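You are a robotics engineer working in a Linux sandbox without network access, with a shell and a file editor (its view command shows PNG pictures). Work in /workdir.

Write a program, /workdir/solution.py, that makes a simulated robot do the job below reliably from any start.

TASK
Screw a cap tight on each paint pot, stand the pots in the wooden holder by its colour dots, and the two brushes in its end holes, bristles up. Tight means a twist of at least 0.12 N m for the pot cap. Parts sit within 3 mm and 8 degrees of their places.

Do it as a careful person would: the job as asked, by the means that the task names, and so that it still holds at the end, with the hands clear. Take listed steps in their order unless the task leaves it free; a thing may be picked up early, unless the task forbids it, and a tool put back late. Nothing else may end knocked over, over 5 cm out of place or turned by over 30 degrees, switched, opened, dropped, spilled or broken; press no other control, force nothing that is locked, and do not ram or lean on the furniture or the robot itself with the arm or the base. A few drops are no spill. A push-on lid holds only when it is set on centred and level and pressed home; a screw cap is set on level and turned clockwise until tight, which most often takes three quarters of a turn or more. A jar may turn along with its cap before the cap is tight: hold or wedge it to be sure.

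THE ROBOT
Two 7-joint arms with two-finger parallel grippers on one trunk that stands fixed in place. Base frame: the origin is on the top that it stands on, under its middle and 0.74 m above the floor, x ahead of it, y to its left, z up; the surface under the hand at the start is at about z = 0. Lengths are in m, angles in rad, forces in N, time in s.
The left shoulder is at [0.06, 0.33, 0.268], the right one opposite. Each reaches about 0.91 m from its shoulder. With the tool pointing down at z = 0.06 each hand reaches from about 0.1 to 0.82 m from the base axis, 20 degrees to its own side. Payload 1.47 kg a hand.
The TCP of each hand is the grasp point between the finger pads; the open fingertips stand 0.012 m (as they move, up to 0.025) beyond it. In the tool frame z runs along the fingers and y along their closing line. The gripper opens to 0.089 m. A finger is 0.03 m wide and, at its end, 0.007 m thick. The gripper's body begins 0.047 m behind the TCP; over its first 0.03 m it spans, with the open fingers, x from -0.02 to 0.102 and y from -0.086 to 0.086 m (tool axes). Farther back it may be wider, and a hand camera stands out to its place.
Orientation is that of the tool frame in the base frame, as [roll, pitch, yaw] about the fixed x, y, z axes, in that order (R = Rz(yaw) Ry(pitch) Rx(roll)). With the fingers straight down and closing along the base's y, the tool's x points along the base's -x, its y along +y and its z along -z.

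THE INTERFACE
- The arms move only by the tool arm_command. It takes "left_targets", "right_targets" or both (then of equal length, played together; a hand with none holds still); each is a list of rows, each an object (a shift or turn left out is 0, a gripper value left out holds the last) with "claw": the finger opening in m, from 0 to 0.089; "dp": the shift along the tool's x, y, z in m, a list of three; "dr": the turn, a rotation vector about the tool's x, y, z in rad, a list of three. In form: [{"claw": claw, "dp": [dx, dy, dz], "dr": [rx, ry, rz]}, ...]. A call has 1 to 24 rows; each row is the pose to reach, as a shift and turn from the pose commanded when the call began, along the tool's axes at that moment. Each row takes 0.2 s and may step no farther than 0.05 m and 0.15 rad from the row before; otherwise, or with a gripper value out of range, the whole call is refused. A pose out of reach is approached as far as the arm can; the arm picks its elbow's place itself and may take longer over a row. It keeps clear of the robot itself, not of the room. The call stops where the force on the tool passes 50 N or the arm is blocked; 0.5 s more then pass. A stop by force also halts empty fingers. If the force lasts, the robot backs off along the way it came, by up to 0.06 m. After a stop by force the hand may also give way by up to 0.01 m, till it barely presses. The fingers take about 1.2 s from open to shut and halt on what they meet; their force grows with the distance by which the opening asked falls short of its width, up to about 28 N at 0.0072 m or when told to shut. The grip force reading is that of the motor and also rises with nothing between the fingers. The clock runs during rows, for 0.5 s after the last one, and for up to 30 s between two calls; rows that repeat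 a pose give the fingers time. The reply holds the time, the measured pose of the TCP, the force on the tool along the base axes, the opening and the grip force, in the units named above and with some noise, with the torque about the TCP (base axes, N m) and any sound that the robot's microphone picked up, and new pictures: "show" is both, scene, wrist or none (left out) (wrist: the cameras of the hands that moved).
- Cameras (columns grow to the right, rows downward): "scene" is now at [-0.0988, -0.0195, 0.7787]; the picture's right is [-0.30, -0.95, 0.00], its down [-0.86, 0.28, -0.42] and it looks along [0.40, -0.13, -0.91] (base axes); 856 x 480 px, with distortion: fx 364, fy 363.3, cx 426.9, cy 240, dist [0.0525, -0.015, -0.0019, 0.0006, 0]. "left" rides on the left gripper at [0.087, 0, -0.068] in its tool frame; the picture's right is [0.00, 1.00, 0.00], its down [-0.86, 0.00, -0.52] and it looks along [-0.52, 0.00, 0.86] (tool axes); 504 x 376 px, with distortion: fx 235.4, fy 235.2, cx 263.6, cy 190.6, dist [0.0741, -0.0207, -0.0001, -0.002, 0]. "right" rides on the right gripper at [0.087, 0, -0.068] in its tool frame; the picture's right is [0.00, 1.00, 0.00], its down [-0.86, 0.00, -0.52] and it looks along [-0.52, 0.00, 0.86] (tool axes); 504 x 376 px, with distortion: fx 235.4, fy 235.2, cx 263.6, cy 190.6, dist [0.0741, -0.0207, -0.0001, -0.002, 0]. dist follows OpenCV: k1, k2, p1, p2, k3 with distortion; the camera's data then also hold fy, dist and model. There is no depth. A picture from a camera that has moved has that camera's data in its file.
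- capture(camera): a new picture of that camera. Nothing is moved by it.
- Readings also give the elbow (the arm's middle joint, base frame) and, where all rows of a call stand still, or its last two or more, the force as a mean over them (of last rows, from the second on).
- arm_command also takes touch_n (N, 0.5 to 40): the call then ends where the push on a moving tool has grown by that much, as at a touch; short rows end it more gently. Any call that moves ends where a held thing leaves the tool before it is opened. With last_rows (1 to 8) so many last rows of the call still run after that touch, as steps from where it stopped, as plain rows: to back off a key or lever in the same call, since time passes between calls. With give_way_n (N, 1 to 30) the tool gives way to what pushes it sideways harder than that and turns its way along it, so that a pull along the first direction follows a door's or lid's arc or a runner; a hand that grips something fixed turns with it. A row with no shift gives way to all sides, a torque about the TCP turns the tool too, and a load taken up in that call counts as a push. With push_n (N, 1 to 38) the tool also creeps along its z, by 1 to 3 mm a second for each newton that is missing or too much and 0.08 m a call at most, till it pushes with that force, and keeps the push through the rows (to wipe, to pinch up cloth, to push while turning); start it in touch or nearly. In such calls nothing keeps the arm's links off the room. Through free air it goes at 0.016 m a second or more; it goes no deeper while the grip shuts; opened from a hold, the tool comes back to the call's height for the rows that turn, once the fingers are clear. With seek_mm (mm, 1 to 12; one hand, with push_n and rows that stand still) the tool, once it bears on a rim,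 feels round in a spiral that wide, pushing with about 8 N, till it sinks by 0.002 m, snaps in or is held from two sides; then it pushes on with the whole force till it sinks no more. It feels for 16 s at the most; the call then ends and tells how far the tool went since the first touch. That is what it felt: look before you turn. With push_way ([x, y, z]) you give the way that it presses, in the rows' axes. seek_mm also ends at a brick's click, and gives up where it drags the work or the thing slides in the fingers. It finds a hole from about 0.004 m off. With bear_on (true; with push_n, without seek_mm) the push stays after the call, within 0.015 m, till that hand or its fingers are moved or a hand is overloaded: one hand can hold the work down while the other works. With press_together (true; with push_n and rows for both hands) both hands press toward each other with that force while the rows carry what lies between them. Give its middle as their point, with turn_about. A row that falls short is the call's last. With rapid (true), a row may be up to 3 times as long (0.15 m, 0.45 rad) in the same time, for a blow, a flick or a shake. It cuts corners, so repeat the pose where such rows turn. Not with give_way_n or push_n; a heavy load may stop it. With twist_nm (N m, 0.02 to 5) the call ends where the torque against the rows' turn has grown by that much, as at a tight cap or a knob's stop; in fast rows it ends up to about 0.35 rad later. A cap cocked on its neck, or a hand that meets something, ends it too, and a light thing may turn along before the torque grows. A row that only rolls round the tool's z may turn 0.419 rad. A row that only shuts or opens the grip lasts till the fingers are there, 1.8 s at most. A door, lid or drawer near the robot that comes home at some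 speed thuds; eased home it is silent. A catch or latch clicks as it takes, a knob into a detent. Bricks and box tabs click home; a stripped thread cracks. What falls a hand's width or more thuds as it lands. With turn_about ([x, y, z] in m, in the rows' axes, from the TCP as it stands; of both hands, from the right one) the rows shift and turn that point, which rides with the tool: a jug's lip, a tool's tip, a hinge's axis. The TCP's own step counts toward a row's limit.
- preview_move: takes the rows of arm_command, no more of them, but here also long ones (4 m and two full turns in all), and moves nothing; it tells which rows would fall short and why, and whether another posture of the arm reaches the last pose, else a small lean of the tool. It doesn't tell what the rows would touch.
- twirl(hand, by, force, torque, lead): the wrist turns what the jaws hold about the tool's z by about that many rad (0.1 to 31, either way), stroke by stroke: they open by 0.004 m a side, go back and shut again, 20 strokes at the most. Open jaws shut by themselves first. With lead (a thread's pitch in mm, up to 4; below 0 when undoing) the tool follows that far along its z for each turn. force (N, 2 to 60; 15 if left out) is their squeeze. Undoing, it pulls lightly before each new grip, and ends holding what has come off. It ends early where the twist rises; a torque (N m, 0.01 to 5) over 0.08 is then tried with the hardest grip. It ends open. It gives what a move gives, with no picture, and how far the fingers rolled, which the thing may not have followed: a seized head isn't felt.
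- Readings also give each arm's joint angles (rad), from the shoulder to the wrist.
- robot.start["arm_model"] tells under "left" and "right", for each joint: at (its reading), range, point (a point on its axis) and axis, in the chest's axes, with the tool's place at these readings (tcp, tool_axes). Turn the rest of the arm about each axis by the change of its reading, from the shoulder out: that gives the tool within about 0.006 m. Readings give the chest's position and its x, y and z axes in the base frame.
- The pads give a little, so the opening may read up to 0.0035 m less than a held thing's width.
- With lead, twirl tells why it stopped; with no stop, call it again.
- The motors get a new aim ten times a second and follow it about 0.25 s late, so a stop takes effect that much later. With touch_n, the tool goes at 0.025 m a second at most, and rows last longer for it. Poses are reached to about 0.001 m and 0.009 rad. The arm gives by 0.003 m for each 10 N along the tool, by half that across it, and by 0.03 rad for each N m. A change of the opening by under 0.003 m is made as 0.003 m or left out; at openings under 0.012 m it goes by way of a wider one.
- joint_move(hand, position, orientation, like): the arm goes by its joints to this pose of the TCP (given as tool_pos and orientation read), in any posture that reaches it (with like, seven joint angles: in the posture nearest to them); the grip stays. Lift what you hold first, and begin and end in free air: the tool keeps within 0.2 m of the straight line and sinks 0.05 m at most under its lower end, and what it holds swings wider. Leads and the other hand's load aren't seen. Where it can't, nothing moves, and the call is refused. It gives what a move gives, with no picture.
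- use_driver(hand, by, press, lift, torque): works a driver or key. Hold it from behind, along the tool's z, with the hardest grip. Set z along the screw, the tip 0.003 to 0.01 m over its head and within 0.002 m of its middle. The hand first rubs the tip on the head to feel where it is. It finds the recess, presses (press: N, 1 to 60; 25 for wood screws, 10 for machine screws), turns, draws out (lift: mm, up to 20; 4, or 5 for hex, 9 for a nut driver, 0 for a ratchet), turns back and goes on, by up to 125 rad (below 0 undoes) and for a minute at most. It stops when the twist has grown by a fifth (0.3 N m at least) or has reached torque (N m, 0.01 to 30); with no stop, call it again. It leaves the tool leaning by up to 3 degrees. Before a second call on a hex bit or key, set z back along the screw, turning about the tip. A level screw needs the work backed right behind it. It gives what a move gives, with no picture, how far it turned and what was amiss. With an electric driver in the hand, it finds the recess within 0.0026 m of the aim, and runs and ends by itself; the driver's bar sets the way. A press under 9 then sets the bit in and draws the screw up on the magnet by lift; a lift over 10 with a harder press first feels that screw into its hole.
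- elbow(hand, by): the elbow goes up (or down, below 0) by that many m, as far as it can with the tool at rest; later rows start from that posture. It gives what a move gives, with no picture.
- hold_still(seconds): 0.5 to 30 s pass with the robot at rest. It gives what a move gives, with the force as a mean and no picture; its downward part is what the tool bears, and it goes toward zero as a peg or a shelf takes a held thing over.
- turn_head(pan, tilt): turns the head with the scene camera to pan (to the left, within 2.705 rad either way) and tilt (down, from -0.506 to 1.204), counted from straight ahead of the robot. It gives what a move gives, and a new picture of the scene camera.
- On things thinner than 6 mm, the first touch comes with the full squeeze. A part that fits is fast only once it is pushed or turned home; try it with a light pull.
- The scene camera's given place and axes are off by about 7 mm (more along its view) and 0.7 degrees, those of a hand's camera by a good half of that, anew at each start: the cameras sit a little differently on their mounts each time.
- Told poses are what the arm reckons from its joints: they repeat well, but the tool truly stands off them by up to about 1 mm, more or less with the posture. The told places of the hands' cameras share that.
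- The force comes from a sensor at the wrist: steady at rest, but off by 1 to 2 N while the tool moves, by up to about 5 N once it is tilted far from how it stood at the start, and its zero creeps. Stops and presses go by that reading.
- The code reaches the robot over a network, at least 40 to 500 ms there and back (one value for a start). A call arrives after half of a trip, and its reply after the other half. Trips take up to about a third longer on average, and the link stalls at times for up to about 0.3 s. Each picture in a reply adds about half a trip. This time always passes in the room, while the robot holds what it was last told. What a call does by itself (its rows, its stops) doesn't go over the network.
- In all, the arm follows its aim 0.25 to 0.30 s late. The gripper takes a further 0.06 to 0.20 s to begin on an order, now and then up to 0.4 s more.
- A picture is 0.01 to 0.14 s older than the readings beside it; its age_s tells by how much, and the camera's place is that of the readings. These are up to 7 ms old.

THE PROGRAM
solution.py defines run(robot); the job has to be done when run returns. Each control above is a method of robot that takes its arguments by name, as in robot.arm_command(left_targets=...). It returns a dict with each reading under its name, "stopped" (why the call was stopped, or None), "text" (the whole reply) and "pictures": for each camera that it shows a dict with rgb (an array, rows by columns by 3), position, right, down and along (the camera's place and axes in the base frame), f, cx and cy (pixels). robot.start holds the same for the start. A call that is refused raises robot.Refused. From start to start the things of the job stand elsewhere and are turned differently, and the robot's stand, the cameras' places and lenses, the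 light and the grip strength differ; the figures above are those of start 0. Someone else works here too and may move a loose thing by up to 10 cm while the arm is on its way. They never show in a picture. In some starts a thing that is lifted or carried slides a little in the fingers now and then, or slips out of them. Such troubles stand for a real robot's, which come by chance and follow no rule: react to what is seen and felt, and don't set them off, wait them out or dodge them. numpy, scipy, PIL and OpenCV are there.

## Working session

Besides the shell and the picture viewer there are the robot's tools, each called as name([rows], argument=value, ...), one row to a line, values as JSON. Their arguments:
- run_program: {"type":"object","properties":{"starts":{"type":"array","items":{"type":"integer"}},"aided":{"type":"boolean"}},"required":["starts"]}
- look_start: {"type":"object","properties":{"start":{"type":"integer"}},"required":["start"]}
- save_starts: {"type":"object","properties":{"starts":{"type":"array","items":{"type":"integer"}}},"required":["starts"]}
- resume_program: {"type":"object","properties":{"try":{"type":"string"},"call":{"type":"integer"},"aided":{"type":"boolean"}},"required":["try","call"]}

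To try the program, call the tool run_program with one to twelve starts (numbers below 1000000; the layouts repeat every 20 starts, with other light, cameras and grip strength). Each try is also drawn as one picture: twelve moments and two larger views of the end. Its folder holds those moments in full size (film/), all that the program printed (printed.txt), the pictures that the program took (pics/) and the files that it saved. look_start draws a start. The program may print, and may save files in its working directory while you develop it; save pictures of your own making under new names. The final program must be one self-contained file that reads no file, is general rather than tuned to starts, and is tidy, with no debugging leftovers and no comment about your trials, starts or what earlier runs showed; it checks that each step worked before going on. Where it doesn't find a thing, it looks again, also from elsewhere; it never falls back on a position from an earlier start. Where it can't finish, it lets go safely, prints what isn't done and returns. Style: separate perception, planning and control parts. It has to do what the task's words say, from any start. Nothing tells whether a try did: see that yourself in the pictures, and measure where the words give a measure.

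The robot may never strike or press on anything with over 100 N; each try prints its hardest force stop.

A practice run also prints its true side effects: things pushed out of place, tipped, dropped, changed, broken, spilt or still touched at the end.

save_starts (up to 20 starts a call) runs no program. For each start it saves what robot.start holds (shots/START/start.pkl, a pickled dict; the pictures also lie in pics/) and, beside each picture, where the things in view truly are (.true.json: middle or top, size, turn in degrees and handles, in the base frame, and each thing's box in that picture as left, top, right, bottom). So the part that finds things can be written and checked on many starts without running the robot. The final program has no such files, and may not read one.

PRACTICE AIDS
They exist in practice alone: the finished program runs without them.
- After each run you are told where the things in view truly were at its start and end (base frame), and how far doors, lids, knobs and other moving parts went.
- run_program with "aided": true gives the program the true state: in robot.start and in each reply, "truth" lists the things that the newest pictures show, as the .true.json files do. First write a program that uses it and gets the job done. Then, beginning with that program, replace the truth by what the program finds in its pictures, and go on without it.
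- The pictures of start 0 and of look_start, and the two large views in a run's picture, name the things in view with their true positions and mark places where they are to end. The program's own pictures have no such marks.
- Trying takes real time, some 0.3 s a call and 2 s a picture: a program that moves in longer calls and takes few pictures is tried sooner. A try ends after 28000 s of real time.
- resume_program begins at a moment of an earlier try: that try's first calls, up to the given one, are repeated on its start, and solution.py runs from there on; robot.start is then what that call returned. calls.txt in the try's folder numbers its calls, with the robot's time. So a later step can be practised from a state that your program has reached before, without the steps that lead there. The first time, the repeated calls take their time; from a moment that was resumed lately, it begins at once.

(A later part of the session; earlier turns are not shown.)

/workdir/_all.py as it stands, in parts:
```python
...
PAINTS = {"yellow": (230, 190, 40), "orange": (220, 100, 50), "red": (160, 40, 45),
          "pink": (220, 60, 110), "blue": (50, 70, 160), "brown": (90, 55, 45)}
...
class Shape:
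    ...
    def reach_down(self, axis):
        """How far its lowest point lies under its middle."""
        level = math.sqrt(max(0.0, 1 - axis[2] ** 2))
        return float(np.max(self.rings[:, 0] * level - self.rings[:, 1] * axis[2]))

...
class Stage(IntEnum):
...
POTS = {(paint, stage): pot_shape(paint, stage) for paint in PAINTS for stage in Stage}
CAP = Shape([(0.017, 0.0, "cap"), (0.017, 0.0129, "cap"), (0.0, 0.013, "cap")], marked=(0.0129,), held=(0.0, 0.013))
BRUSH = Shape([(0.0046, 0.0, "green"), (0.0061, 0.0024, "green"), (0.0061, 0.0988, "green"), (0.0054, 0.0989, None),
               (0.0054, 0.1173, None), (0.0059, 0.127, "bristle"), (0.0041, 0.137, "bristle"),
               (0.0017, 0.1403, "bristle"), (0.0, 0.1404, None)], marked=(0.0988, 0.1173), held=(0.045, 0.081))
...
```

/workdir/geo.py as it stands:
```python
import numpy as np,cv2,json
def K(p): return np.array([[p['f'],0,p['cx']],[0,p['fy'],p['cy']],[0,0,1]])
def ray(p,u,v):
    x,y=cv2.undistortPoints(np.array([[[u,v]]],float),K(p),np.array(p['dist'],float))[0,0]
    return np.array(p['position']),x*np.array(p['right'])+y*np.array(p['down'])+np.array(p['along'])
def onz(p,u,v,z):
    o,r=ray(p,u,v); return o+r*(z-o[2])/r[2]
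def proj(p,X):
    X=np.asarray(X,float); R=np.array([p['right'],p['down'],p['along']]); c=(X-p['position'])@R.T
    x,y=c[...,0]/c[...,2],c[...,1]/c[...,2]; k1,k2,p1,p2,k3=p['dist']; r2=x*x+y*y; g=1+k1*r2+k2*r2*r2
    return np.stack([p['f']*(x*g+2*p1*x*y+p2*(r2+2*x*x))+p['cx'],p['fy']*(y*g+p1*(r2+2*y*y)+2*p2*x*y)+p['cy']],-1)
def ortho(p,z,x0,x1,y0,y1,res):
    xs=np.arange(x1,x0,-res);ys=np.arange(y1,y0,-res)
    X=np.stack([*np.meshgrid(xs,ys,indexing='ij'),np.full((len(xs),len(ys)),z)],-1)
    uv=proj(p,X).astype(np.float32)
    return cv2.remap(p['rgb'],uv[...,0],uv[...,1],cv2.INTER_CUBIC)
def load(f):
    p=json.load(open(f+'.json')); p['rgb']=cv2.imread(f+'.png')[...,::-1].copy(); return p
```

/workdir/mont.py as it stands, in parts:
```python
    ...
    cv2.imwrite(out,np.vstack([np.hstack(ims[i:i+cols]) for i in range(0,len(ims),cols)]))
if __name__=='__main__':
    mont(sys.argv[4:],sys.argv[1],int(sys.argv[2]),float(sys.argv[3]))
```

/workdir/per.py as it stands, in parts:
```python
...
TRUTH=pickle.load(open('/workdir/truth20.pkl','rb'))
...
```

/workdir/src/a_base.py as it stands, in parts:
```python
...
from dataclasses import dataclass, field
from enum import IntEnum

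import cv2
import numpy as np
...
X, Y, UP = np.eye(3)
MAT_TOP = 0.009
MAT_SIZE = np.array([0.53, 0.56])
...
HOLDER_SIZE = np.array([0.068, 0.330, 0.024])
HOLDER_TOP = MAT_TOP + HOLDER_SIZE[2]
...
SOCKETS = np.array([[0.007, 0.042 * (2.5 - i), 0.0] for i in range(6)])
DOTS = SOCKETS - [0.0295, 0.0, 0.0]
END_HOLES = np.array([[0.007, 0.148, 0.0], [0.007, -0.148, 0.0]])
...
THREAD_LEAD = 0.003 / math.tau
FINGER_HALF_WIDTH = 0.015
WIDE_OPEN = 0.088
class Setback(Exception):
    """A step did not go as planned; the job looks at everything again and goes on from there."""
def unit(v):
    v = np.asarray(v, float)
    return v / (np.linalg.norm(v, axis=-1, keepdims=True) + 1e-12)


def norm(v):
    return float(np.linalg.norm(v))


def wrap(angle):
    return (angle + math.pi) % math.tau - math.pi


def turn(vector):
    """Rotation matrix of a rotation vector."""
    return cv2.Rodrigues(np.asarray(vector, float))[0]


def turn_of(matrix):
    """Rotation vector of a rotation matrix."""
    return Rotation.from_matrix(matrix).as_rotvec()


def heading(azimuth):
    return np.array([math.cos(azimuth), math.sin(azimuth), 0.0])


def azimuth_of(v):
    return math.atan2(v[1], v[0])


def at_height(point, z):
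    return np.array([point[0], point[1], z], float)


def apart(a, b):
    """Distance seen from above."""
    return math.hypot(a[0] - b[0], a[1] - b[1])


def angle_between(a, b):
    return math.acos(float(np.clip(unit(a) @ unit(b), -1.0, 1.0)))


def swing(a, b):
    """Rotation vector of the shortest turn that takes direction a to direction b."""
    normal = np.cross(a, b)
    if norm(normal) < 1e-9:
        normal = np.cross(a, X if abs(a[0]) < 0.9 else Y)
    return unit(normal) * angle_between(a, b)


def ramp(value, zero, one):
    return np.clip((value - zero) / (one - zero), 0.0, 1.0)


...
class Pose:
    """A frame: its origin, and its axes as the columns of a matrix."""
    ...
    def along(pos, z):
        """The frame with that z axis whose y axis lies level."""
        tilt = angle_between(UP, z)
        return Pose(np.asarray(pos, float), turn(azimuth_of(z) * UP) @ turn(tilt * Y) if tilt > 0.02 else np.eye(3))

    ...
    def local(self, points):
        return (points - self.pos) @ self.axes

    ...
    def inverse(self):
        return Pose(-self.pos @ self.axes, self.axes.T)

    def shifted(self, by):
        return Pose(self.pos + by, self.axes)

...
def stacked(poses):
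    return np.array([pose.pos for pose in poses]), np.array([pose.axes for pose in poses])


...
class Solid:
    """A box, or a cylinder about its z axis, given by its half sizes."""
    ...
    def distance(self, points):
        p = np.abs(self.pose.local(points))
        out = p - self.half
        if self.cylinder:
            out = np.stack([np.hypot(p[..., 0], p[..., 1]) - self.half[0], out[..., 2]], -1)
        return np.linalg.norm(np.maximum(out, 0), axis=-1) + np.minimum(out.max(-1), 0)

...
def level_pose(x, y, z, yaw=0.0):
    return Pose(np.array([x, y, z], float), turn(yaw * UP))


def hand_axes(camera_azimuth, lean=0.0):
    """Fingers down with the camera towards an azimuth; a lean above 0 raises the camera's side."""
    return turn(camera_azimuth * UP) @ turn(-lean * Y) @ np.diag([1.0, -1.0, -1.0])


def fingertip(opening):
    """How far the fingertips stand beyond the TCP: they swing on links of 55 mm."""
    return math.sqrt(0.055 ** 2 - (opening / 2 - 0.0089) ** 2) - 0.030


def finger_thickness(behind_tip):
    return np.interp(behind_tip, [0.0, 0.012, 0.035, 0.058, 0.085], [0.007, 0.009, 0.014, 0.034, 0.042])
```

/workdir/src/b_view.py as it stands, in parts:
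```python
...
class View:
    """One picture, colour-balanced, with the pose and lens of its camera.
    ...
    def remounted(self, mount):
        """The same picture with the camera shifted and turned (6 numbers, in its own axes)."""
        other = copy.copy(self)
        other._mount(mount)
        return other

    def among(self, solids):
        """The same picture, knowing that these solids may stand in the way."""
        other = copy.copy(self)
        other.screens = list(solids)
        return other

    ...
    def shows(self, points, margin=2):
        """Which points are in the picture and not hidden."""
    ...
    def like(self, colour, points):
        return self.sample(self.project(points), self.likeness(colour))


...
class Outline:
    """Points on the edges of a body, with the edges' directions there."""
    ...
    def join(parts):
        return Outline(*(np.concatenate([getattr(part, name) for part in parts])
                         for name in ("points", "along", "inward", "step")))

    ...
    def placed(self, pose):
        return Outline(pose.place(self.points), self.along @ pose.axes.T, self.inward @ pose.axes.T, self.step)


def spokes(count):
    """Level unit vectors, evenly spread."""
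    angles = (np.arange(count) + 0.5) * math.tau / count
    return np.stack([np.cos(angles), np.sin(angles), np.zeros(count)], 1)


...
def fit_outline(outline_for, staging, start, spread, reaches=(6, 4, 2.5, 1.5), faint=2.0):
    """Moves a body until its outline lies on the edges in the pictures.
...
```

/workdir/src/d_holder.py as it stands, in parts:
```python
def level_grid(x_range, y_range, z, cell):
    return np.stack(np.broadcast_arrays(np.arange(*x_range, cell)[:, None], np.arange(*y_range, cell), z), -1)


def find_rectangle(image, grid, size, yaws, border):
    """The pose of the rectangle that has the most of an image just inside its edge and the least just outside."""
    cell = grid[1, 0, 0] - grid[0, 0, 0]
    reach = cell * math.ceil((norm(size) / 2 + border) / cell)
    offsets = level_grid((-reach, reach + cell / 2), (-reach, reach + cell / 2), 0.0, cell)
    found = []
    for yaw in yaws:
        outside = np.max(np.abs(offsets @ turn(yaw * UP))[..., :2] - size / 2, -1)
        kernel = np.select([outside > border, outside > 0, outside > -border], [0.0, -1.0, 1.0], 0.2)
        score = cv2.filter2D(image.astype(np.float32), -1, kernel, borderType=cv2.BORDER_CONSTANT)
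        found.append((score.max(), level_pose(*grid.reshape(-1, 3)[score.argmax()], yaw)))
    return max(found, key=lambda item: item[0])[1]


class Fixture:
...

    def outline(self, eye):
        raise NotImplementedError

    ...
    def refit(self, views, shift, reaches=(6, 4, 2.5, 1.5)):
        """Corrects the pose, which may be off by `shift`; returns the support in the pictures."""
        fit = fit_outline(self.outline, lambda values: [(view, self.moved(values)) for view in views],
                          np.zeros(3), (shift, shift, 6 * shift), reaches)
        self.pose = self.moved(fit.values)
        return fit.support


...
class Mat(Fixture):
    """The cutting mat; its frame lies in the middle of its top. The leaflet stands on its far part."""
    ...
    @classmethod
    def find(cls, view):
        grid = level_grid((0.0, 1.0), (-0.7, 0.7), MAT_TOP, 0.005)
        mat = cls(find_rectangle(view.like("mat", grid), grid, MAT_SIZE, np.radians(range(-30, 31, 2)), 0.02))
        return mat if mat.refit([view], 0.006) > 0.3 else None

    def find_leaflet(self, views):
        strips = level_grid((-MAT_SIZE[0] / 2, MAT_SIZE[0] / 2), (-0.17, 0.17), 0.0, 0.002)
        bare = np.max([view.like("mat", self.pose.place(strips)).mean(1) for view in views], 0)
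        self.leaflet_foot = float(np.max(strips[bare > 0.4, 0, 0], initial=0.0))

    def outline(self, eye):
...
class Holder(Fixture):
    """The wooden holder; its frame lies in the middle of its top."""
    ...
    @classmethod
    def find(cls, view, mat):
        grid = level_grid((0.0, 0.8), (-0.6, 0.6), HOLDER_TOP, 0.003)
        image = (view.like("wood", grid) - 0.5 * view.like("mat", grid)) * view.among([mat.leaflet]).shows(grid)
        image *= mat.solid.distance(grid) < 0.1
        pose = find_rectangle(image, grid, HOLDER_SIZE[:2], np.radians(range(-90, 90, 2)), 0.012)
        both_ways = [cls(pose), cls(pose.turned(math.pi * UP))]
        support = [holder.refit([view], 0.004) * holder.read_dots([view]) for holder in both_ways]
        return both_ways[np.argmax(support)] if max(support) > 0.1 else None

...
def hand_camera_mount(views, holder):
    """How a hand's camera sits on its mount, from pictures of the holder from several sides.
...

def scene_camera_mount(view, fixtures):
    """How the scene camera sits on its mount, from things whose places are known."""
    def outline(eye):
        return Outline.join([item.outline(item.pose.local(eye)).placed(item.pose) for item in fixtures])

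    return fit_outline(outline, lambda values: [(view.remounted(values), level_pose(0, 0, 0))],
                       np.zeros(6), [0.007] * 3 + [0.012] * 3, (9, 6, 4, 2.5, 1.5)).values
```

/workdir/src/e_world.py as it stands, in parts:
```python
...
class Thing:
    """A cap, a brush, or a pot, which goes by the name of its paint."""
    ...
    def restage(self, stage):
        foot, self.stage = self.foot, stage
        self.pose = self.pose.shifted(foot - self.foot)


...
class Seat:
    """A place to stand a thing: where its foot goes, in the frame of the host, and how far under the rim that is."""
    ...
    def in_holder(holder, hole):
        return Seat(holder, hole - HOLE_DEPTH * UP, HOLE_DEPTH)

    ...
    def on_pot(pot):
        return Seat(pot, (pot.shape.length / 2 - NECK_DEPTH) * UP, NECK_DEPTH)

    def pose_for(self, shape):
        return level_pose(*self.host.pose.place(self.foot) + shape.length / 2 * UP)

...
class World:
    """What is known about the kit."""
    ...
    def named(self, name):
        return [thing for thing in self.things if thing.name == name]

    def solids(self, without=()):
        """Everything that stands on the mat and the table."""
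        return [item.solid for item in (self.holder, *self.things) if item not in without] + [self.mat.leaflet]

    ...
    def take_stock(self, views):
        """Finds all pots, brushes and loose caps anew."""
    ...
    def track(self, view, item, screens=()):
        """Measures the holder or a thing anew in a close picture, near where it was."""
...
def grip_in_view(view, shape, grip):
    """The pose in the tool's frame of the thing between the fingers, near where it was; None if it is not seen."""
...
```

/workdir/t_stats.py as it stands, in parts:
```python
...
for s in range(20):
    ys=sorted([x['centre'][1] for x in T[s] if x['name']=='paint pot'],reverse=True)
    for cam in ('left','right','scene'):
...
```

```bash
cd /workdir && python3 - <<'EOF'
s=open('src/d_holder.py').read()
s=s.replace('''def find_rectangle(''','''def seen_colour(views, colour, points):
    """How much each point looks like a colour, as a mean over the pictures that show it."""
    shown = np.array([view.shows(points) for view in views])
    return np.sum(shown * [view.like(colour, points) for view in views], 0) / np.maximum(shown.sum(0), 1)


def find_rectangle(''')
s=s.replace('''    def find(cls, view):
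        grid = level_grid((0.0, 1.0), (-0.7, 0.7), MAT_TOP, 0.005)
        mat = cls(find_rectangle(view.like("mat", grid), grid, MAT_SIZE, np.radians(range(-30, 31, 2)), 0.02))
        return mat if mat.refit([view], 0.006) > 0.3 else None

    def find_leaflet(self, views):
        strips = level_grid((-MAT_SIZE[0] / 2, MAT_SIZE[0] / 2), (-0.17, 0.17), 0.0, 0.002)
        bare = np.max([view.like("mat", self.pose.place(strips)).mean(1) for view in views], 0)
        self.leaflet_foot = float(np.max(strips[bare > 0.4, 0, 0], initial=0.0))
''','''    def find(cls, views):
        grid = level_grid((0.0, 1.0), (-0.7, 0.7), MAT_TOP, 0.005)
        mat = cls(find_rectangle(seen_colour(views, "mat", grid), grid, MAT_SIZE, np.radians(range(-30, 31, 2)), 0.02))
        if mat.refit(views, 0.006) < 0.3:
            return None
        strips = level_grid((-MAT_SIZE[0] / 2, MAT_SIZE[0] / 2), (-0.17, 0.17), 0.0, 0.002)
        bare = seen_colour(views, "mat", mat.pose.place(strips)).mean(1) > 0.35
        mat.leaflet_foot = float(np.max(strips[bare, 0, 0], initial=0.0))
        return mat
''')
a=s.index('    def find(cls, view, mat)'); b=s.index('    def outline(self, eye):\n        darker')
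s=s[:a]+'''    def find(cls, views, mat, paints=None):
        """Looks for the holder on the mat, and reads the order of its dots unless that is known."""
        views = [view.among([mat.leaflet]) for view in views]
        grid = level_grid((0.0, 0.8), (-0.6, 0.6), HOLDER_TOP, 0.003)
        image = (seen_colour(views, "wood", grid) - 0.5 * seen_colour(views, "mat", grid)) * (mat.solid.distance(grid) < 0.1)
        pose = find_rectangle(image, grid, HOLDER_SIZE[:2], np.radians(range(-90, 90, 2)), 0.012)
        trials = []
        for holder in (cls(pose), cls(pose.turned(math.pi * UP))):
            support = holder.refit(views, 0.004)
            dots = holder.pose.place(DOTS[:, None] + 0.003 * spokes(8))
            likeness = np.array([seen_colour(views, paint, dots).mean(1) for paint in PAINTS]).T
            order = [list(PAINTS).index(paint) for paint in paints] if paints else linear_sum_assignment(-likeness)[1]
            holder.paints = [list(PAINTS)[index] for index in order]
            trials.append((support * likeness[range(len(DOTS)), order].mean(), holder))
        merit, holder = max(trials, key=lambda trial: trial[0])
        return holder if merit > 0.05 else None

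'''+s[b:]
a=s.index('def scene_camera_mount')
s=s[:a]+'''def scene_camera_mount(view, fixtures, shift):
    """How the scene camera sits on its mount, from things whose places are known and that it sees about `shift` off."""
    def outline(eye):
        return Outline.join([item.outline(item.pose.local(eye)).placed(item.pose) for item in fixtures])

    start = np.r_[view.told_axes @ -shift, np.zeros(3)]
    return fit_outline(outline, lambda values: [(view.remounted(values), level_pose(0, 0, 0))],
                       start, [0.01] * 3 + [0.015] * 3).values
'''
open('src/d_holder.py','w').write(s)
EOF
cat > src/f_chain.py <<'EOF'


# ======================================================================================
# Planning
# ======================================================================================

OUTWARD = {"left": 1, "right": -1}
OTHER = {"left": "right", "right": "left"}
# The part of each joint's range that plans use, and the zone at its ends that they shun.
JOINT_LOW = np.array([-2.8, -1.3, -2.8, 0.9, -2.8, -0.6, -2.8])
JOINT_HIGH = np.array([2.8, 1.5, 2.8, 3.06, 2.8, 2.8, 2.8])
JOINT_SHUN = np.array([0.5, 0.4, 0.5, 0.4, 0.5, 0.8, 0.6])
HEAD_POST = [Solid(level_pose(0, 0, 0.04), (0.057, 0.057, 0.045), cylinder=True),
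             Solid(level_pose(-0.03, 0, 0.098), (0.11, 0.032, 0.018)),
             Solid(level_pose(0, 0, 0.45), (0.045, 0.045, 0.35), cylinder=True)]
WALL_BESIDE_MAT = 0.33      # on the right there is a wall, on the left a neighbour's low things
HAND_BODY = np.array([(0.0, y, -0.072, 0.03) for y in (-0.058, -0.03, 0.0, 0.03, 0.058)]
                     + [(0.05, 0.0, -0.08, 0.033), (0.085, 0.0, -0.078, 0.033)]
                     + [(0.0, 0.0, z, 0.055) for z in (-0.11, -0.15, -0.2, -0.25)])


def hand_spheres(opening):
    """The hand as spheres (x, y, z, radius) in the tool's frame; the fingers are points."""
    fingers = [(x, side * (opening / 2 + out), fingertip(opening) - behind, 0.0)
               for side in (1, -1) for behind in (0.0, 0.012, 0.024, 0.04, 0.06)
               for out in (0.0, finger_thickness(behind)) for x in np.linspace(-1, 1, 5) * FINGER_HALF_WIDTH]
    return np.r_[fingers, HAND_BODY]


def load_spheres(shape, grip):
    heights = np.linspace(-0.5, 0.5, 2 + int(shape.length / 0.02)) * shape.length
    points = (heights[:, None, None] * UP + shape.radius * spokes(10)).reshape(-1, 3)
    return np.c_[grip.place(points), np.zeros(len(points))]


class Chain:
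    """The kinematics of one arm; all methods work on many postures at once."""

    def __init__(self, start, side):
        model = start["arm_model"][side]
        chest = Pose(np.array(start["chest position"]), np.array(start["chest axes"]).T)
        self.zero = np.array(model["at"])
        self.pivots = chest.place(np.array(model["point"]))
        self.spindles = unit(np.array(model["axis"]) @ chest.axes.T)
        self.tool = chest @ Pose(np.array(model["tcp"]), np.array(model["tool_axes"]).T)
        self.shoulder = self.pivots[0]
        self.column = [Solid(level_pose(*at_height(self.shoulder, height / 2)), (radius, radius, height / 2), True)
                       for radius, height in ((0.066, 0.02), (0.056, 0.33))]

    def forward(self, joints):
        """The tool's positions and axes, and a point on and the direction of each joint's axis."""
        shift, spin = np.zeros((len(joints), 3)), np.tile(np.eye(3), (len(joints), 1, 1))
        pivots, spindles = [], []
        for pivot, spindle, angles in zip(self.pivots, self.spindles, (joints - self.zero).T):
            pivots.append(spin @ pivot + shift)
            spindles.append(spin @ spindle)
            spin = spin @ Rotation.from_rotvec(np.outer(angles, spindle)).as_matrix()
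            shift = pivots[-1] - spin @ pivot
        return spin @ self.tool.pos + shift, spin @ self.tool.axes, np.stack(pivots, 1), np.stack(spindles, 1)

    def solve(self, tools, seeds, free_elbow=False):
        """The joint angles near the seeds for these tool poses, and which of them were reached."""
        pos, axes = stacked(tools)
        joints = np.array(seeds, float)
        for _ in range(30):
            at, facing, pivots, spindles = self.forward(joints)
            miss = np.c_[pos - at, 0.15 * np.cross(facing, axes, axis=1).sum(2)]
            reached = (np.linalg.norm(miss, axis=1) < 1e-4) & (np.sum(facing * axes, (1, 2)) > 2)
            if reached.all():
                break
            rates = np.concatenate([np.cross(spindles, at[:, None] - pivots), 0.3 * spindles], 2)
            rates[:, 2] *= free_elbow
            step = (rates @ np.linalg.solve(rates.transpose(0, 2, 1) @ rates + 1e-4 * np.eye(6), miss[..., None]))[..., 0]
            joints += step / np.maximum(np.abs(step).max(1, keepdims=True) / 0.4, 1)
        return joints, reached

    def posture(self, tools):
        """For each tool pose the easiest posture with the elbow up, and its strain (infinite if there is none)."""
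        pos, axes = stacked(tools)
        wrist = pos - 0.25 * axes[:, :, 2] - self.shoulder
        trials = []
        for forearm_roll in (0.0, 1.7, -1.7) if np.min(-axes[:, 2, 2]) < 0.8 else (0.0,):
            seeds = np.tile([0.0, 0.0, 0.0, 2.3, forearm_roll, 1.0, 0.0], (len(tools), 1))
            seeds[:, 0] = self.spindles[0, 2] * np.arctan2(wrist[:, 1], wrist[:, 0])
            _, facing, _, spindles = self.forward(seeds)
            sine = np.einsum("nij,ni->n", np.cross(facing[:, :, :2], axes[:, :, :2], axis=1), spindles[:, 6])
            seeds[:, 6] = np.arctan2(sine, np.sum(facing[:, :, :2] * axes[:, :, :2], (1, 2)))
            joints, reached = self.solve(tools, seeds)
            joints = wrap(joints)
            trials.append((joints, np.where(reached, self.strain(joints), np.inf)))
        joints, strain = (np.array(part) for part in zip(*trials))
        best = strain.argmin(0), range(len(tools))
        return joints[best], strain[best]

    @staticmethod
    def strain(joints):
        margin = np.minimum(joints - JOINT_LOW, JOINT_HIGH - joints)
        strain = np.sum(ramp(margin, JOINT_SHUN, 0.0) ** 2, -1) + 0.05 * np.abs(joints[..., 4])
        return np.where(margin.min(-1) > 0, strain, np.inf)

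    def spheres(self, joints, on_tool):
        """Centres and radii of spheres that cover the hand, the forearm and, as the last five, the upper arm."""
        pos, axes, pivots, spindles = self.forward(joints)
        shoulder, elbow, wrist = pivots[:, 1], pivots[:, 3], pivots[:, 5]
        links = ([wrist + share * (elbow - wrist) for share in (0.0, 0.25, 0.5, 0.75, 1.0)]
                 + [shoulder + share * (pivots[:, 2] - shoulder) for share in (0.3, 0.6, 0.9)]
                 + [shoulder + side * 0.05 * spindles[:, 1] for side in (1, -1)])
        centres = np.concatenate([pos[:, None] + on_tool[:, :3] @ axes.transpose(0, 2, 1), np.stack(links, 1)], 1)
        return centres, np.r_[on_tool[:, 3], np.full(len(links), 0.062)]
EOF
cat > src/g_plan.py <<'EOF'


@dataclass(eq=False)
class Reach:
    """A tool pose that one arm can take."""
    side: str
    tool: Pose
    joints: np.ndarray
    cost: float
    opening: float
    sweep: float = 0.0       # how far the hand can turn clockwise from there


def cheapest(reaches, what):
    best = min(reaches, key=lambda reach: reach.cost, default=None)
    if best is None or not np.isfinite(best.cost):
        raise Setback(f"there is no way to {what}")
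    return best


def raised(pose, height):
    """The pose, lifted to a height if it is lower."""
    return pose.shifted(max(0.0, height - pose.pos[2]) * UP)


class Planner:
    """Chooses hands, grasps and paths. It reads the world and the arms' readings, and moves nothing."""

    def __init__(self, start, world, arms):
        self.world, self.arms = world, arms
        self.chains = {side: Chain(start, side) for side in arms}
        self.parks = {side: self._park(side) for side in arms}
        self.failed = []         # reaches that were tried in vain

    def _park(self, side):
        bearing = 0.2 * OUTWARD[side]
        tool = Pose(at_height(self.chains[side].shoulder + 0.3 * heading(bearing), 0.25), hand_axes(bearing))
        return Reach(side, tool, self.chains[side].posture([tool])[0][0], 0.0, WIDE_OPEN)

    # ----- clearances

    def ground_gap(self, points):
        return np.minimum(points[..., 2], self.world.mat.solid.distance(points))

    def gaps(self, side, joints, on_tool, other_joints, without=()):
        """For each posture: the least gap to the ground, and the least gap to anything else."""
        centres, radii = self.chains[side].spheres(joints, on_tool)
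        world, other = self.world, self.chains[OTHER[side]]
        if world.mat is None:
            return np.full((2, len(joints)), 1.0)
        gap = np.full(centres.shape[:2], 1.0)
        for solid in world.solids(without) + world.rests + HEAD_POST + other.column:
            gap = np.minimum(gap, solid.distance(centres))
        x, y, z = np.moveaxis(world.mat.pose.local(centres), -1, 0)
        beside = MAT_SIZE[1] / 2 + WALL_BESIDE_MAT
        gap = np.minimum.reduce([gap, MAT_SIZE[0] / 2 - x, y + beside, np.maximum(beside - y, z - 0.15)])
        others, other_radii = other.spheres(other_joints[None], hand_spheres(WIDE_OPEN)[::-1][:len(HAND_BODY) + 100:1])
        for centre, radius in zip(others[0][other_radii > 0], other_radii[other_radii > 0]):
            gap = np.minimum(gap, np.linalg.norm(centres - centre, axis=-1) - radius)
        hand = slice(len(on_tool))
        for solid in self.chains[side].column:
            gap[:, hand] = np.minimum(gap[:, hand], solid.distance(centres[:, hand]))
        for index in range(-5, 0):
            to_link = np.linalg.norm(centres[:, hand] - centres[:, [index]], axis=-1) - radii[index]
            gap[:, hand] = np.minimum(gap[:, hand], to_link)
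        return (self.ground_gap(centres) - radii).min(1), (gap - radii).min(1)

    def appraise(self, side, tools, opening, without=(), rise=0.1):
        """A Reach for each tool pose that is entered from `rise` above; the other arm is taken to be parked."""
        chain, hand = self.chains[side], hand_spheres(opening)
        joints, cost = chain.posture(tools)
        for share in (0.0, 0.25, 1.0):
            live = np.flatnonzero(np.isfinite(cost))
            if len(live):
                above, reached = chain.solve([tools[i].shifted(share * rise * UP) for i in live], joints[live])
                ground, gap = self.gaps(side, above, hand, self.parks[OTHER[side]].joints, without)
                free = reached & np.isfinite(chain.strain(above)) & (ground > 0.001) & (gap > 0.001)
                cost[live] += np.where(free, 0.7 * ramp(gap, 0.012, 0.0) ** 2, np.inf)
        cost += 0.03 * np.abs(joints - self.arms[side].joints).sum(1)
        for old in self.failed:
            pos, axes = stacked(tools)
            alike = ramp(np.sum(axes * old.tool.axes, (1, 2)), 2.2, 3.0) * (np.linalg.norm(pos - old.tool.pos, axis=1) < 0.03)
            cost += (old.side == side) * 0.8 * alike
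        return [Reach(side, tool, angles, price + (math.pi - tool.tilt), opening)
                for tool, angles, price in zip(tools, joints, cost)]

    # ----- taking and placing

    def grasps(self, thing):
        """Ways to take a thing: (lean against its axis, tool pose, cost of the hold)."""
        shape, tip = thing.shape, fingertip(thing.shape.width)
        frame = Pose.along(thing.pose.pos + shape.held.mean() * thing.pose.z, thing.pose.z)
        contacts = np.array([(x, 0.0, tip - depth) for x in (0.0, 0.008, -0.008)
                             for depth in (0.009, 0.007, 0.0045, 0.003, 0.0015)])
        tips = np.array([(x, side * (shape.width / 2 + out), tip) for side in (1, -1) for out in (0.0, 0.013)
                         for x in np.linspace(-1, 1, 7) * FINGER_HALF_WIDTH])
        band = np.arange(*(shape.held - shape.held.mean()), 0.0005)
        for lean in np.radians((65, 75) if shape is BRUSH else (0, 15, -15, 30, -30, 45, -45, 60)):
            line = contacts[:, None] + band[:, None] * hand_axes(0.0, lean)[2]
            on_pad = 0.0005 * np.sum((line[..., 2] < tip) & (np.abs(line[..., 0]) < 0.0135), 1)
            weakness = 2 * ramp(on_pad, 0.013, 0.0) + 40 * np.abs(contacts[:, 0]) + 10 * (contacts[:, 2] - contacts[0, 2])
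            for azimuth in np.radians(range(0, 360, 15)):
                axes = frame.axes @ hand_axes(azimuth, lean)
                if axes[2, 2] > -math.cos(math.radians(50)) or abs(axes[2, 1]) > 0.55:
                    continue
                origins = frame.pos - contacts @ axes.T
                points = origins[:, None] + tips @ axes.T
                gap = np.minimum(self.ground_gap(points), self.world.holder.solid.distance(points)).min(1)
                costs = np.where((gap > 0.0015) & (on_pad > 0.004), weakness, np.inf)
                if np.isfinite(costs.min()):
                    yield lean, Pose(origins[costs.argmin()], axes), costs.min()

    def placings(self, side, shape, grip, seat):
        """Reaches that stand a thing, held so, on a seat."""
        target = seat.pose_for(shape).shifted(0.004 * UP * (seat.depth == 0))
        tools = [target.turned(yaw * UP) @ grip.inverse() for yaw in np.radians(range(0, 360, 15))]
        without = [seat.host] if isinstance(seat.host, Thing) else []
        return self.appraise(side, tools, shape.width + 0.012, without)

    def transfer(self, thing, seat):
        """The best Reach to take a thing with, so that the same hand can stand it on a seat."""
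        grasps = list(self.grasps(thing))
        choices = []
        for side, spare in itertools.product(self.arms if grasps else (), (0.018, 0.009)):
            picks = self.appraise(side, [tool for _, tool, _ in grasps], thing.shape.width + spare, [thing])
            places = {}
            for (lean, tool, weakness), pick in zip(grasps, picks):
                if np.isfinite(pick.cost):
                    if lean not in places:
                        places[lean] = self.placings(side, thing.shape, tool.inverse() @ thing.pose, seat)
                    pick.cost += weakness + 0.4 * (spare < 0.01) + min(
                        place.cost + 0.08 * abs(place.joints[6] - pick.joints[6]) for place in places[lean])
                    choices.append(pick)
        return cheapest(choices, f"move the {thing}")

    def free_seat(self):
        """A place on the mat with room round it, that both hands reach."""
        mat = self.world.mat
        spots = level_grid((0.035 - MAT_SIZE[0] / 2, mat.leaflet_foot), (-0.24, 0.24), 0.0, 0.01).reshape(-1, 3)
        points = mat.pose.place(spots + 0.01 * UP)
        room = np.min([solid.distance(points) for solid in self.world.solids() + self.world.rests], 0)
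        awkward = sum(np.abs(np.linalg.norm((points - chain.shoulder)[:, :2], axis=1) - 0.42) for chain in self.chains.values())
        return Seat(mat, spots[np.argmax(np.minimum(room, 0.06) - 0.1 * awkward)])

    # ----- screwing

    def windings(self, side, pos, without, longest):
        """Reaches from which a hand, fingers down round a cap at `pos`, can turn clockwise."""
        step = math.radians(10)
        ring = self.appraise(side, [Pose(pos, hand_axes(-step * i)) for i in range(36)], CAP.width + 0.008, without)
        for first, start in enumerate(ring):
            worst = start.cost
            for count in range(1, int(longest / step) + 1):
                last, now = ring[(first + count - 1) % 36], ring[(first + count) % 36]
                worst = max(worst, now.cost)
                if not np.isfinite(worst) or abs(now.joints[6] - last.joints[6]) > 1:
                    break
                cost = worst + 0.2 * start.cost + longest / (count * step)
                yield Reach(side, start.tool, start.joints, cost, start.opening, count * step)

    def screwing(self, pot):
        """The best Reach to screw down the cap of a standing pot from."""
        pos = pot.pose.pos + (pot.shape.held[0] - 0.002 + fingertip(CAP.width)) * UP
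        return cheapest([reach for side in self.arms for reach in self.windings(side, pos, [pot], 3.3)],
                        f"turn the cap of the {pot}")

    def vise(self, side, pot, grip):
        """Where one hand holds a pot by its cap, in the air, so that the other can take its body from the side."""
        for height in (0.16, 0.19, 0.22):
            foot = np.array([0.27, 0.05 * OUTWARD[side], height])
            if np.isfinite(self.steadying(OTHER[side], foot, 0.0).cost):
                pos = foot + (grip.pos[2] + pot.shape.length / 2) * UP
                return cheapest(self.windings(side, pos, [], 1.6), f"hold up the {pot}")
        raise Setback(f"there is no room to tighten the {pot}")

    def steadying(self, side, foot, back):
        """The Reach that takes a pot's body from the side, below the other hand's fingers, or stands `back` from it."""
        axes = hand_axes(OUTWARD[side] * math.pi / 2, math.radians(-80))
        tool = Pose(foot + 0.010 * UP - (0.012 + back) * axes[:, 2], axes)
        return self.appraise(side, [tool], 0.06, rise=0.0)[0]

    # ----- looking and travelling

    def viewpoint(self, side, point, azimuth):
        """The Reach, fingers down over a point, with the camera as near to an azimuth as can be; None if there is none."""
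        offsets = (0.0, 0.3, -0.3, 0.6, -0.6)
        reaches = self.appraise(side, [Pose(point, hand_axes(azimuth + offset)) for offset in offsets], WIDE_OPEN, rise=0.02)
        return next((reach for reach in reaches if reach.cost < 1.5), None)

    def route(self, side, goal, goal_joints, lowest):
        """A clear path that rises to at least `lowest`, swings over, and comes down to the goal.

        Returns the poses of the swing and the joint angles at its end.
        """
        arm, chain = self.arms[side], self.chains[side]
        on_tool = hand_spheres(arm.opening)
        if arm.load:
            on_tool = np.r_[on_tool, load_spheres(arm.load.thing.shape, arm.load.grip)]
        start, end = chain.solve([arm.tool, goal], [arm.joints, goal_joints])[0]
        trials = []
        for height in [lowest] + [height for height in np.arange(0.11, 0.36, 0.03) if height > lowest]:
            (first,), up = chain.solve([raised(arm.tool, height)], [arm.joints], free_elbow=True)
            (last,), over = chain.solve([raised(goal, height)], [end])
            swing_joints = np.linspace(first, last, 2 + int(np.abs(last - first).sum() / 0.05))
            path = np.r_[np.linspace(start, first, 6), swing_joints, np.linspace(last, end, 6)]
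            gap = np.minimum(*self.gaps(side, path, on_tool, self.arms[OTHER[side]].joints))
            if up and over:
                trials.append((gap.min() - min(0.012, gap[0], gap[-1]), gap.min(), swing_joints))
                if trials[-1][0] > -0.001:
                    break
        want, gap, swing_joints = max(trials, key=lambda trial: trial[0], default=(-1.0, -1.0, None))
        if want < -0.001 and gap < 0.002:
            raise Setback("there is no clear path")
        return [Pose(*pose) for pose in zip(*chain.forward(swing_joints)[:2])], swing_joints[-1]
EOF
python3 - <<'EOF'
s=open('/workdir/src/g_plan.py').read()
s=s.replace('''        others, other_radii = other.spheres(other_joints[None], hand_spheres(WIDE_OPEN)[::-1][:len(HAND_BODY) + 100:1])
        for centre, radius in zip(others[0][other_radii > 0], other_radii[other_radii > 0]):
''','''        (others,), other_radii = other.spheres(other_joints[None], np.r_[HAND_BODY, FINGERS_BULK])
        for centre, radius in zip(others, other_radii):
''')
open('/workdir/src/g_plan.py','w').write(s)
s=open('/workdir/src/f_chain.py').read()
s=s.replace('''(-0.11, -0.15, -0.2, -0.25)])
''','''(-0.11, -0.15, -0.2, -0.25)])
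FINGERS_BULK = np.array([(0.0, y, z, 0.025) for y in (-0.035, 0.035) for z in (-0.03, 0.0)])
''')
open('/workdir/src/f_chain.py','w').write(s)
EOF
cat > src/h_arm.py <<'EOF'


# ======================================================================================
# Control
# ======================================================================================


@dataclass
class Load:
    """A thing in a hand: its pose in the tool's frame, and the Reach with which it was taken."""
    thing: Thing
    grip: Pose
    origin: Reach


def between(a, b, share):
    return Pose(a.pos + share * (b.pos - a.pos), turn(share * turn_of(b.axes @ a.axes.T)) @ a.axes)


def turn_between(a, b):
    return norm(turn_of(b.axes @ a.axes.T))


def rows_along(poses, step, angle=0.13):
    """Evenly spaced poses along a path, without its first."""
    rows = [max(norm(b.pos - a.pos) / step, turn_between(a, b) / angle) + 1e-9 for a, b in zip(poses, poses[1:])]
    marks = np.r_[0.0, np.cumsum(rows)]
    places = np.interp(np.linspace(0, marks[-1], math.ceil(marks[-1]) + 1)[1:], marks, range(len(poses)))
    legs = np.minimum(places.astype(int), len(poses) - 2)
    return [between(poses[leg], poses[leg + 1], place - leg) for leg, place in zip(legs, places)]


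class Rig:
    """The robot's controls and its latest readings."""

    def __init__(self, robot):
        self.robot, self.reading = robot, robot.start
        self.arms = {side: Arm(self, side) for side in OUTWARD}
        self.scene_mount = np.zeros(6)

    def call(self, control, **arguments):
        try:
            reply = getattr(self.robot, control)(**arguments)
        except self.robot.Refused as refusal:
            raise Setback(f"{control} was refused: {refusal}") from refusal
        if "left_tool_pos" in reply:
            self.reading = reply
        return reply

    def look(self):
        return View(self.call("capture", camera="scene")["pictures"]["scene"], self.scene_mount)


class Arm:
    """One arm with its hand and camera. `aim` is the pose last commanded."""

    def __init__(self, rig, side):
        self.rig, self.side = rig, side
        self.aim = self.tool
        self.load = None
        self.mount = np.zeros(6)
        self._tool_from_camera = self._camera(rig.reading["pictures"][side]).inverse() @ self.tool

    def _read(self, name):
        return np.array(self.rig.reading[f"{self.side}_{name}"], float)

    @staticmethod
    def _camera(picture):
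        axes = Rotation.from_matrix(np.array([picture[k] for k in ("right", "down", "along")]).T).as_matrix()
        return Pose(np.array(picture["position"], float), axes)

    @property
    def tool(self):
        return Pose(self._read("tool_pos"), Rotation.from_euler("xyz", self._read("orientation")).as_matrix())

    @property
    def joints(self):
        return self._read("joint angles")

    @property
    def opening(self):
        return float(self._read("grip_width"))

    @property
    def twist(self):
        return float(self._read("moment")[2])

    def look(self):
        picture = self.rig.call("capture", camera=self.side)["pictures"][self.side]
        return View(picture, self.mount, self._camera(picture) @ self._tool_from_camera, self.opening)

    def command(self, rows, **options):
        return self.rig.call("arm_command", **{f"{self.side}_targets": rows}, **options)

    def follow(self, poses, **options):
        """Plays poses, one a row. Returns False if a touch or a twist, asked for in the options, ended it."""
        while poses:
            count = 1 + sum(1 for _ in itertools.takewhile(lambda pose: turn_between(self.aim, pose) < 2.9, poses[1:24]))
            steps = [self.aim.inverse() @ pose for pose in poses[:count]]
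            reply = self.command([{"dp": step.pos.tolist(), "dr": turn_of(step.axes).tolist()} for step in steps], **options)
            self.aim, poses = poses[count - 1], poses[count:]
            if not self._arrived(reply, bool(options)):
                return False
        return True

    def _arrived(self, reply, may_stop):
        stopped = reply["stopped"]
        short = "out of reach" in reply["text"] or norm(self.tool.pos - self.aim.pos) > 0.012
        if stopped or short:
            self.aim = self.tool
        if self.load and ("left the tool" in (stopped or "") or not self.holds(self.load.thing.shape)):
            raise Setback(f"the {self.load.thing} slipped out of the fingers")
        if (stopped and not may_stop) or (short and not stopped):
            raise Setback(f"the {self.side} arm did not get there: {stopped or 'out of reach'}")
        return not stopped

    def move(self, *poses, step=0.035, **options):
        """Goes along straight lines."""
        return self.follow(rows_along([self.aim, *poses], step), **options)

    def corrected(self, goal):
        """The aim that brings the tool to a goal if it stays as far off its aim as it is now."""
        return goal @ (self.tool.inverse() @ self.aim)

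    def jump(self, goal, joints):
        """Goes by the joints, into this posture."""
        reply = self.rig.call("joint_move", hand=self.side, position=goal.pos.tolist(), like=joints.tolist(),
                              orientation=Rotation.from_matrix(goal.axes).as_euler("xyz").tolist())
        self.aim = goal
        self._arrived(reply, False)

    def open(self, opening):
        self.load = None
        if abs(self.opening - opening) > 0.002:
            self.command([{"claw": float(min(opening, WIDE_OPEN))}])

    def holds(self, shape):
        return -0.0035 < self.opening - shape.width < 0.002

    def clasp(self, shape):
        self.command([{"claw": 0.0}])
        if self.opening > shape.width + 0.002:
            self.command([{}, {}])
        if not self.holds(shape):
            raise Setback(f"the {self.side} fingers shut to {self.opening:.4f} m, not on what was meant")
EOF
cat > src/i_work.py <<'EOF'


SAFE_TIPS = 0.075           # fingertips at this height clear any pot
JUMP_HEIGHT = 0.17
TIGHT_TWIST = 0.25          # N m, twice what the task asks for


class Worker:
    """The skills. Each one checks what it did, and raises Setback if that is not as it should be."""

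    def __init__(self, robot):
        self.rig = Rig(robot)
        self.arms = self.rig.arms
        self.world = World()
        self.planner = Planner(robot.start, self.world, self.arms)
        self.calibrated = False

    # ----- getting about

    def travel(self, reach, rise=0.0):
        """Brings an arm to a Reach, or to a place above it. Big changes of posture go by the joints."""
        arm, goal = self.arms[reach.side], reach.tool.shifted(rise * UP)
        far = np.abs(arm.joints - reach.joints).max() > 0.7
        by_joints = (far and not arm.load) or angle_between(arm.tool.z, goal.z) > 0.8
        swing_poses, joints = self.planner.route(arm.side, goal, reach.joints, JUMP_HEIGHT * by_joints)
        if by_joints:
            if arm.aim.pos[2] < swing_poses[0].pos[2] - 0.003:
                arm.move(swing_poses[0])
            arm.jump(swing_poses[-1], joints)
            if goal.pos[2] < arm.aim.pos[2] - 0.003:
                arm.move(goal)
        else:
            arm.move(*[arm.corrected(pose) for pose in (*swing_poses, goal)])

    def park(self, side):
        park = self.planner.parks[side]
        if norm(self.arms[side].tool.pos - park.tool.pos) > 0.01 or turn_between(self.arms[side].tool, park.tool) > 0.1:
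            self.travel(park)

    def employ(self, reach, rise=0.0):
        """Parks the other arm and brings this one, empty, to a Reach or above it."""
        self.park(OTHER[reach.side])
        try:
            self.travel(reach, rise)
        except Setback:
            self.park(reach.side)
            self.travel(reach, rise)
        return self.arms[reach.side]

    # ----- looking

    def survey(self):
        """Looks at the whole kit, with the scene camera and from several sides with the hands' cameras."""
        world = self.world
        for side in self.arms:
            self.park(side)
        scene = self.rig.look() if self.calibrated else self._find_kit()
        views = {side: self._tour(side, self._holder_stops(side)) for side in self.arms}
        if not self.calibrated:
            scene, views = self._calibrate(scene, views)
        views = [*views["left"], *views["right"]]
        holder = Holder.find(views, world.mat, world.holder.paints)
        if holder is None or holder.refit(views, 0.002) < 0.35:
            raise Setback("the holder was not found")
        world.holder = holder
        world.take_stock(views + [scene])
        for side in self.arms:
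            if world.missing():
                views += self._tour(side, self._outer_stops(side))
                world.take_stock(views + [scene])

    def _find_kit(self):
        for gaze in (None, (0.0, 1.1), (-0.5, 1.0), (0.5, 1.0)):
            if gaze:
                self.rig.call("turn_head", pan=gaze[0], tilt=gaze[1])
            scene = self.rig.look()
            mat = Mat.find([scene])
            holder = mat and Holder.find([scene], mat)
            if holder:
                self.world.mat, self.world.holder = mat, holder
                return scene
        raise Setback("the mat with the holder was not found")

    def _holder_stops(self, side):
        middle = self.world.holder.pose.pos + 0.05 * OUTWARD[side] * Y
        bearing = azimuth_of(middle - self.planner.chains[side].shoulder)
        heights = (0.21, 0.21, 0.21, 0.21) if self.calibrated else (0.21, 0.15, 0.21, 0.15)
        return [(at_height(middle, height), bearing - OUTWARD[side] * offset)
                for height, offset in zip(heights, (-2.0, -0.7, 0.7, 2.0))]

    def _outer_stops(self, side):
        stops = ((-0.2, 0.08, 0.0), (-0.14, 0.22, 0.0), (0.0, 0.27, 1.6), (-0.02, 0.2, -1.6))
        return [(at_height(self.world.mat.pose.place(np.array([x, OUTWARD[side] * y, 0.0])), 0.24), OUTWARD[side] * azimuth)
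                for x, y, azimuth in stops]

    def _tour(self, side, stops):
        views = []
        for point, azimuth in stops:
            reach = self.planner.viewpoint(side, point, azimuth)
            if reach:
                views.append(self.employ(reach).look())
        return views

    def _calibrate(self, scene, views):
        """Finds how the three cameras sit on their mounts; returns the pictures corrected for it."""
        world, rough = self.world, self.world.holder
        for side, arm in self.arms.items():
            holder = len(views[side]) > 2 and Holder.find(views[side], world.mat)
            mount = hand_camera_mount(views[side], holder) if holder else None
            if mount is None:
                raise Setback(f"the {side} hand's camera could not be set against the holder")
            arm.mount, views[side] = mount, [view.remounted(mount) for view in views[side]]
        close = [*views["left"], *views["right"]]
        mat, holder = Mat.find(close), Holder.find(close, world.mat)
        if not (mat and holder):
            raise Setback("the mat with the holder was not found")
        world.mat, world.holder = mat, holder
        self.rig.scene_mount = scene_camera_mount(scene, [mat, holder], rough.pose.pos - holder.pose.pos)
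        self.calibrated = True
        return scene.remounted(self.rig.scene_mount), views

    def check_load(self, arm):
        """Measures anew how a thing sits in the fingers; returns the picture."""
        view, load = arm.look(), arm.load
        grip = grip_in_view(view, load.thing.shape, load.grip)
        if grip is None:
            raise Setback(f"the {load.thing} is not seen in the fingers")
        load.grip, load.thing.pose = grip, view.tool @ grip
        return view

    # ----- taking and placing

    def take(self, thing, plan):
        """Shuts a hand on a thing, after a close look; `plan` gives the Reach for the thing as it is known."""
        reach = plan()
        for _ in range(4):
            self.planner.failed.append(reach)
            tips = reach.tool.place(hand_spheres(reach.opening)[:, :3])[:, 2].min()
            rise = max(SAFE_TIPS, thing.pose.pos[2] + thing.shape.reach_down(-thing.pose.z) + 0.02) - tips
            arm = self.employ(reach, rise)
            arm.open(reach.opening)
            self.world.track(arm.look(), thing)
            last, reach = self.planner.failed.pop(), plan()
            if (reach.side == last.side and abs(reach.opening - last.opening) < 0.001
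                    and apart(reach.tool.pos, last.tool.pos) < 0.012 and turn_between(reach.tool, last.tool) < 0.3):
                break
        else:
            raise Setback(f"the {thing} does not stay put")
        self.planner.failed.append(reach)
        goal = arm.corrected(reach.tool)
        arm.move(Pose(at_height(goal.pos, arm.aim.pos[2] - 0.008), goal.axes))
        if not arm.move(goal, step=0.01, touch_n=3.0) and arm.tool.pos[2] > reach.tool.pos[2] + 0.002:
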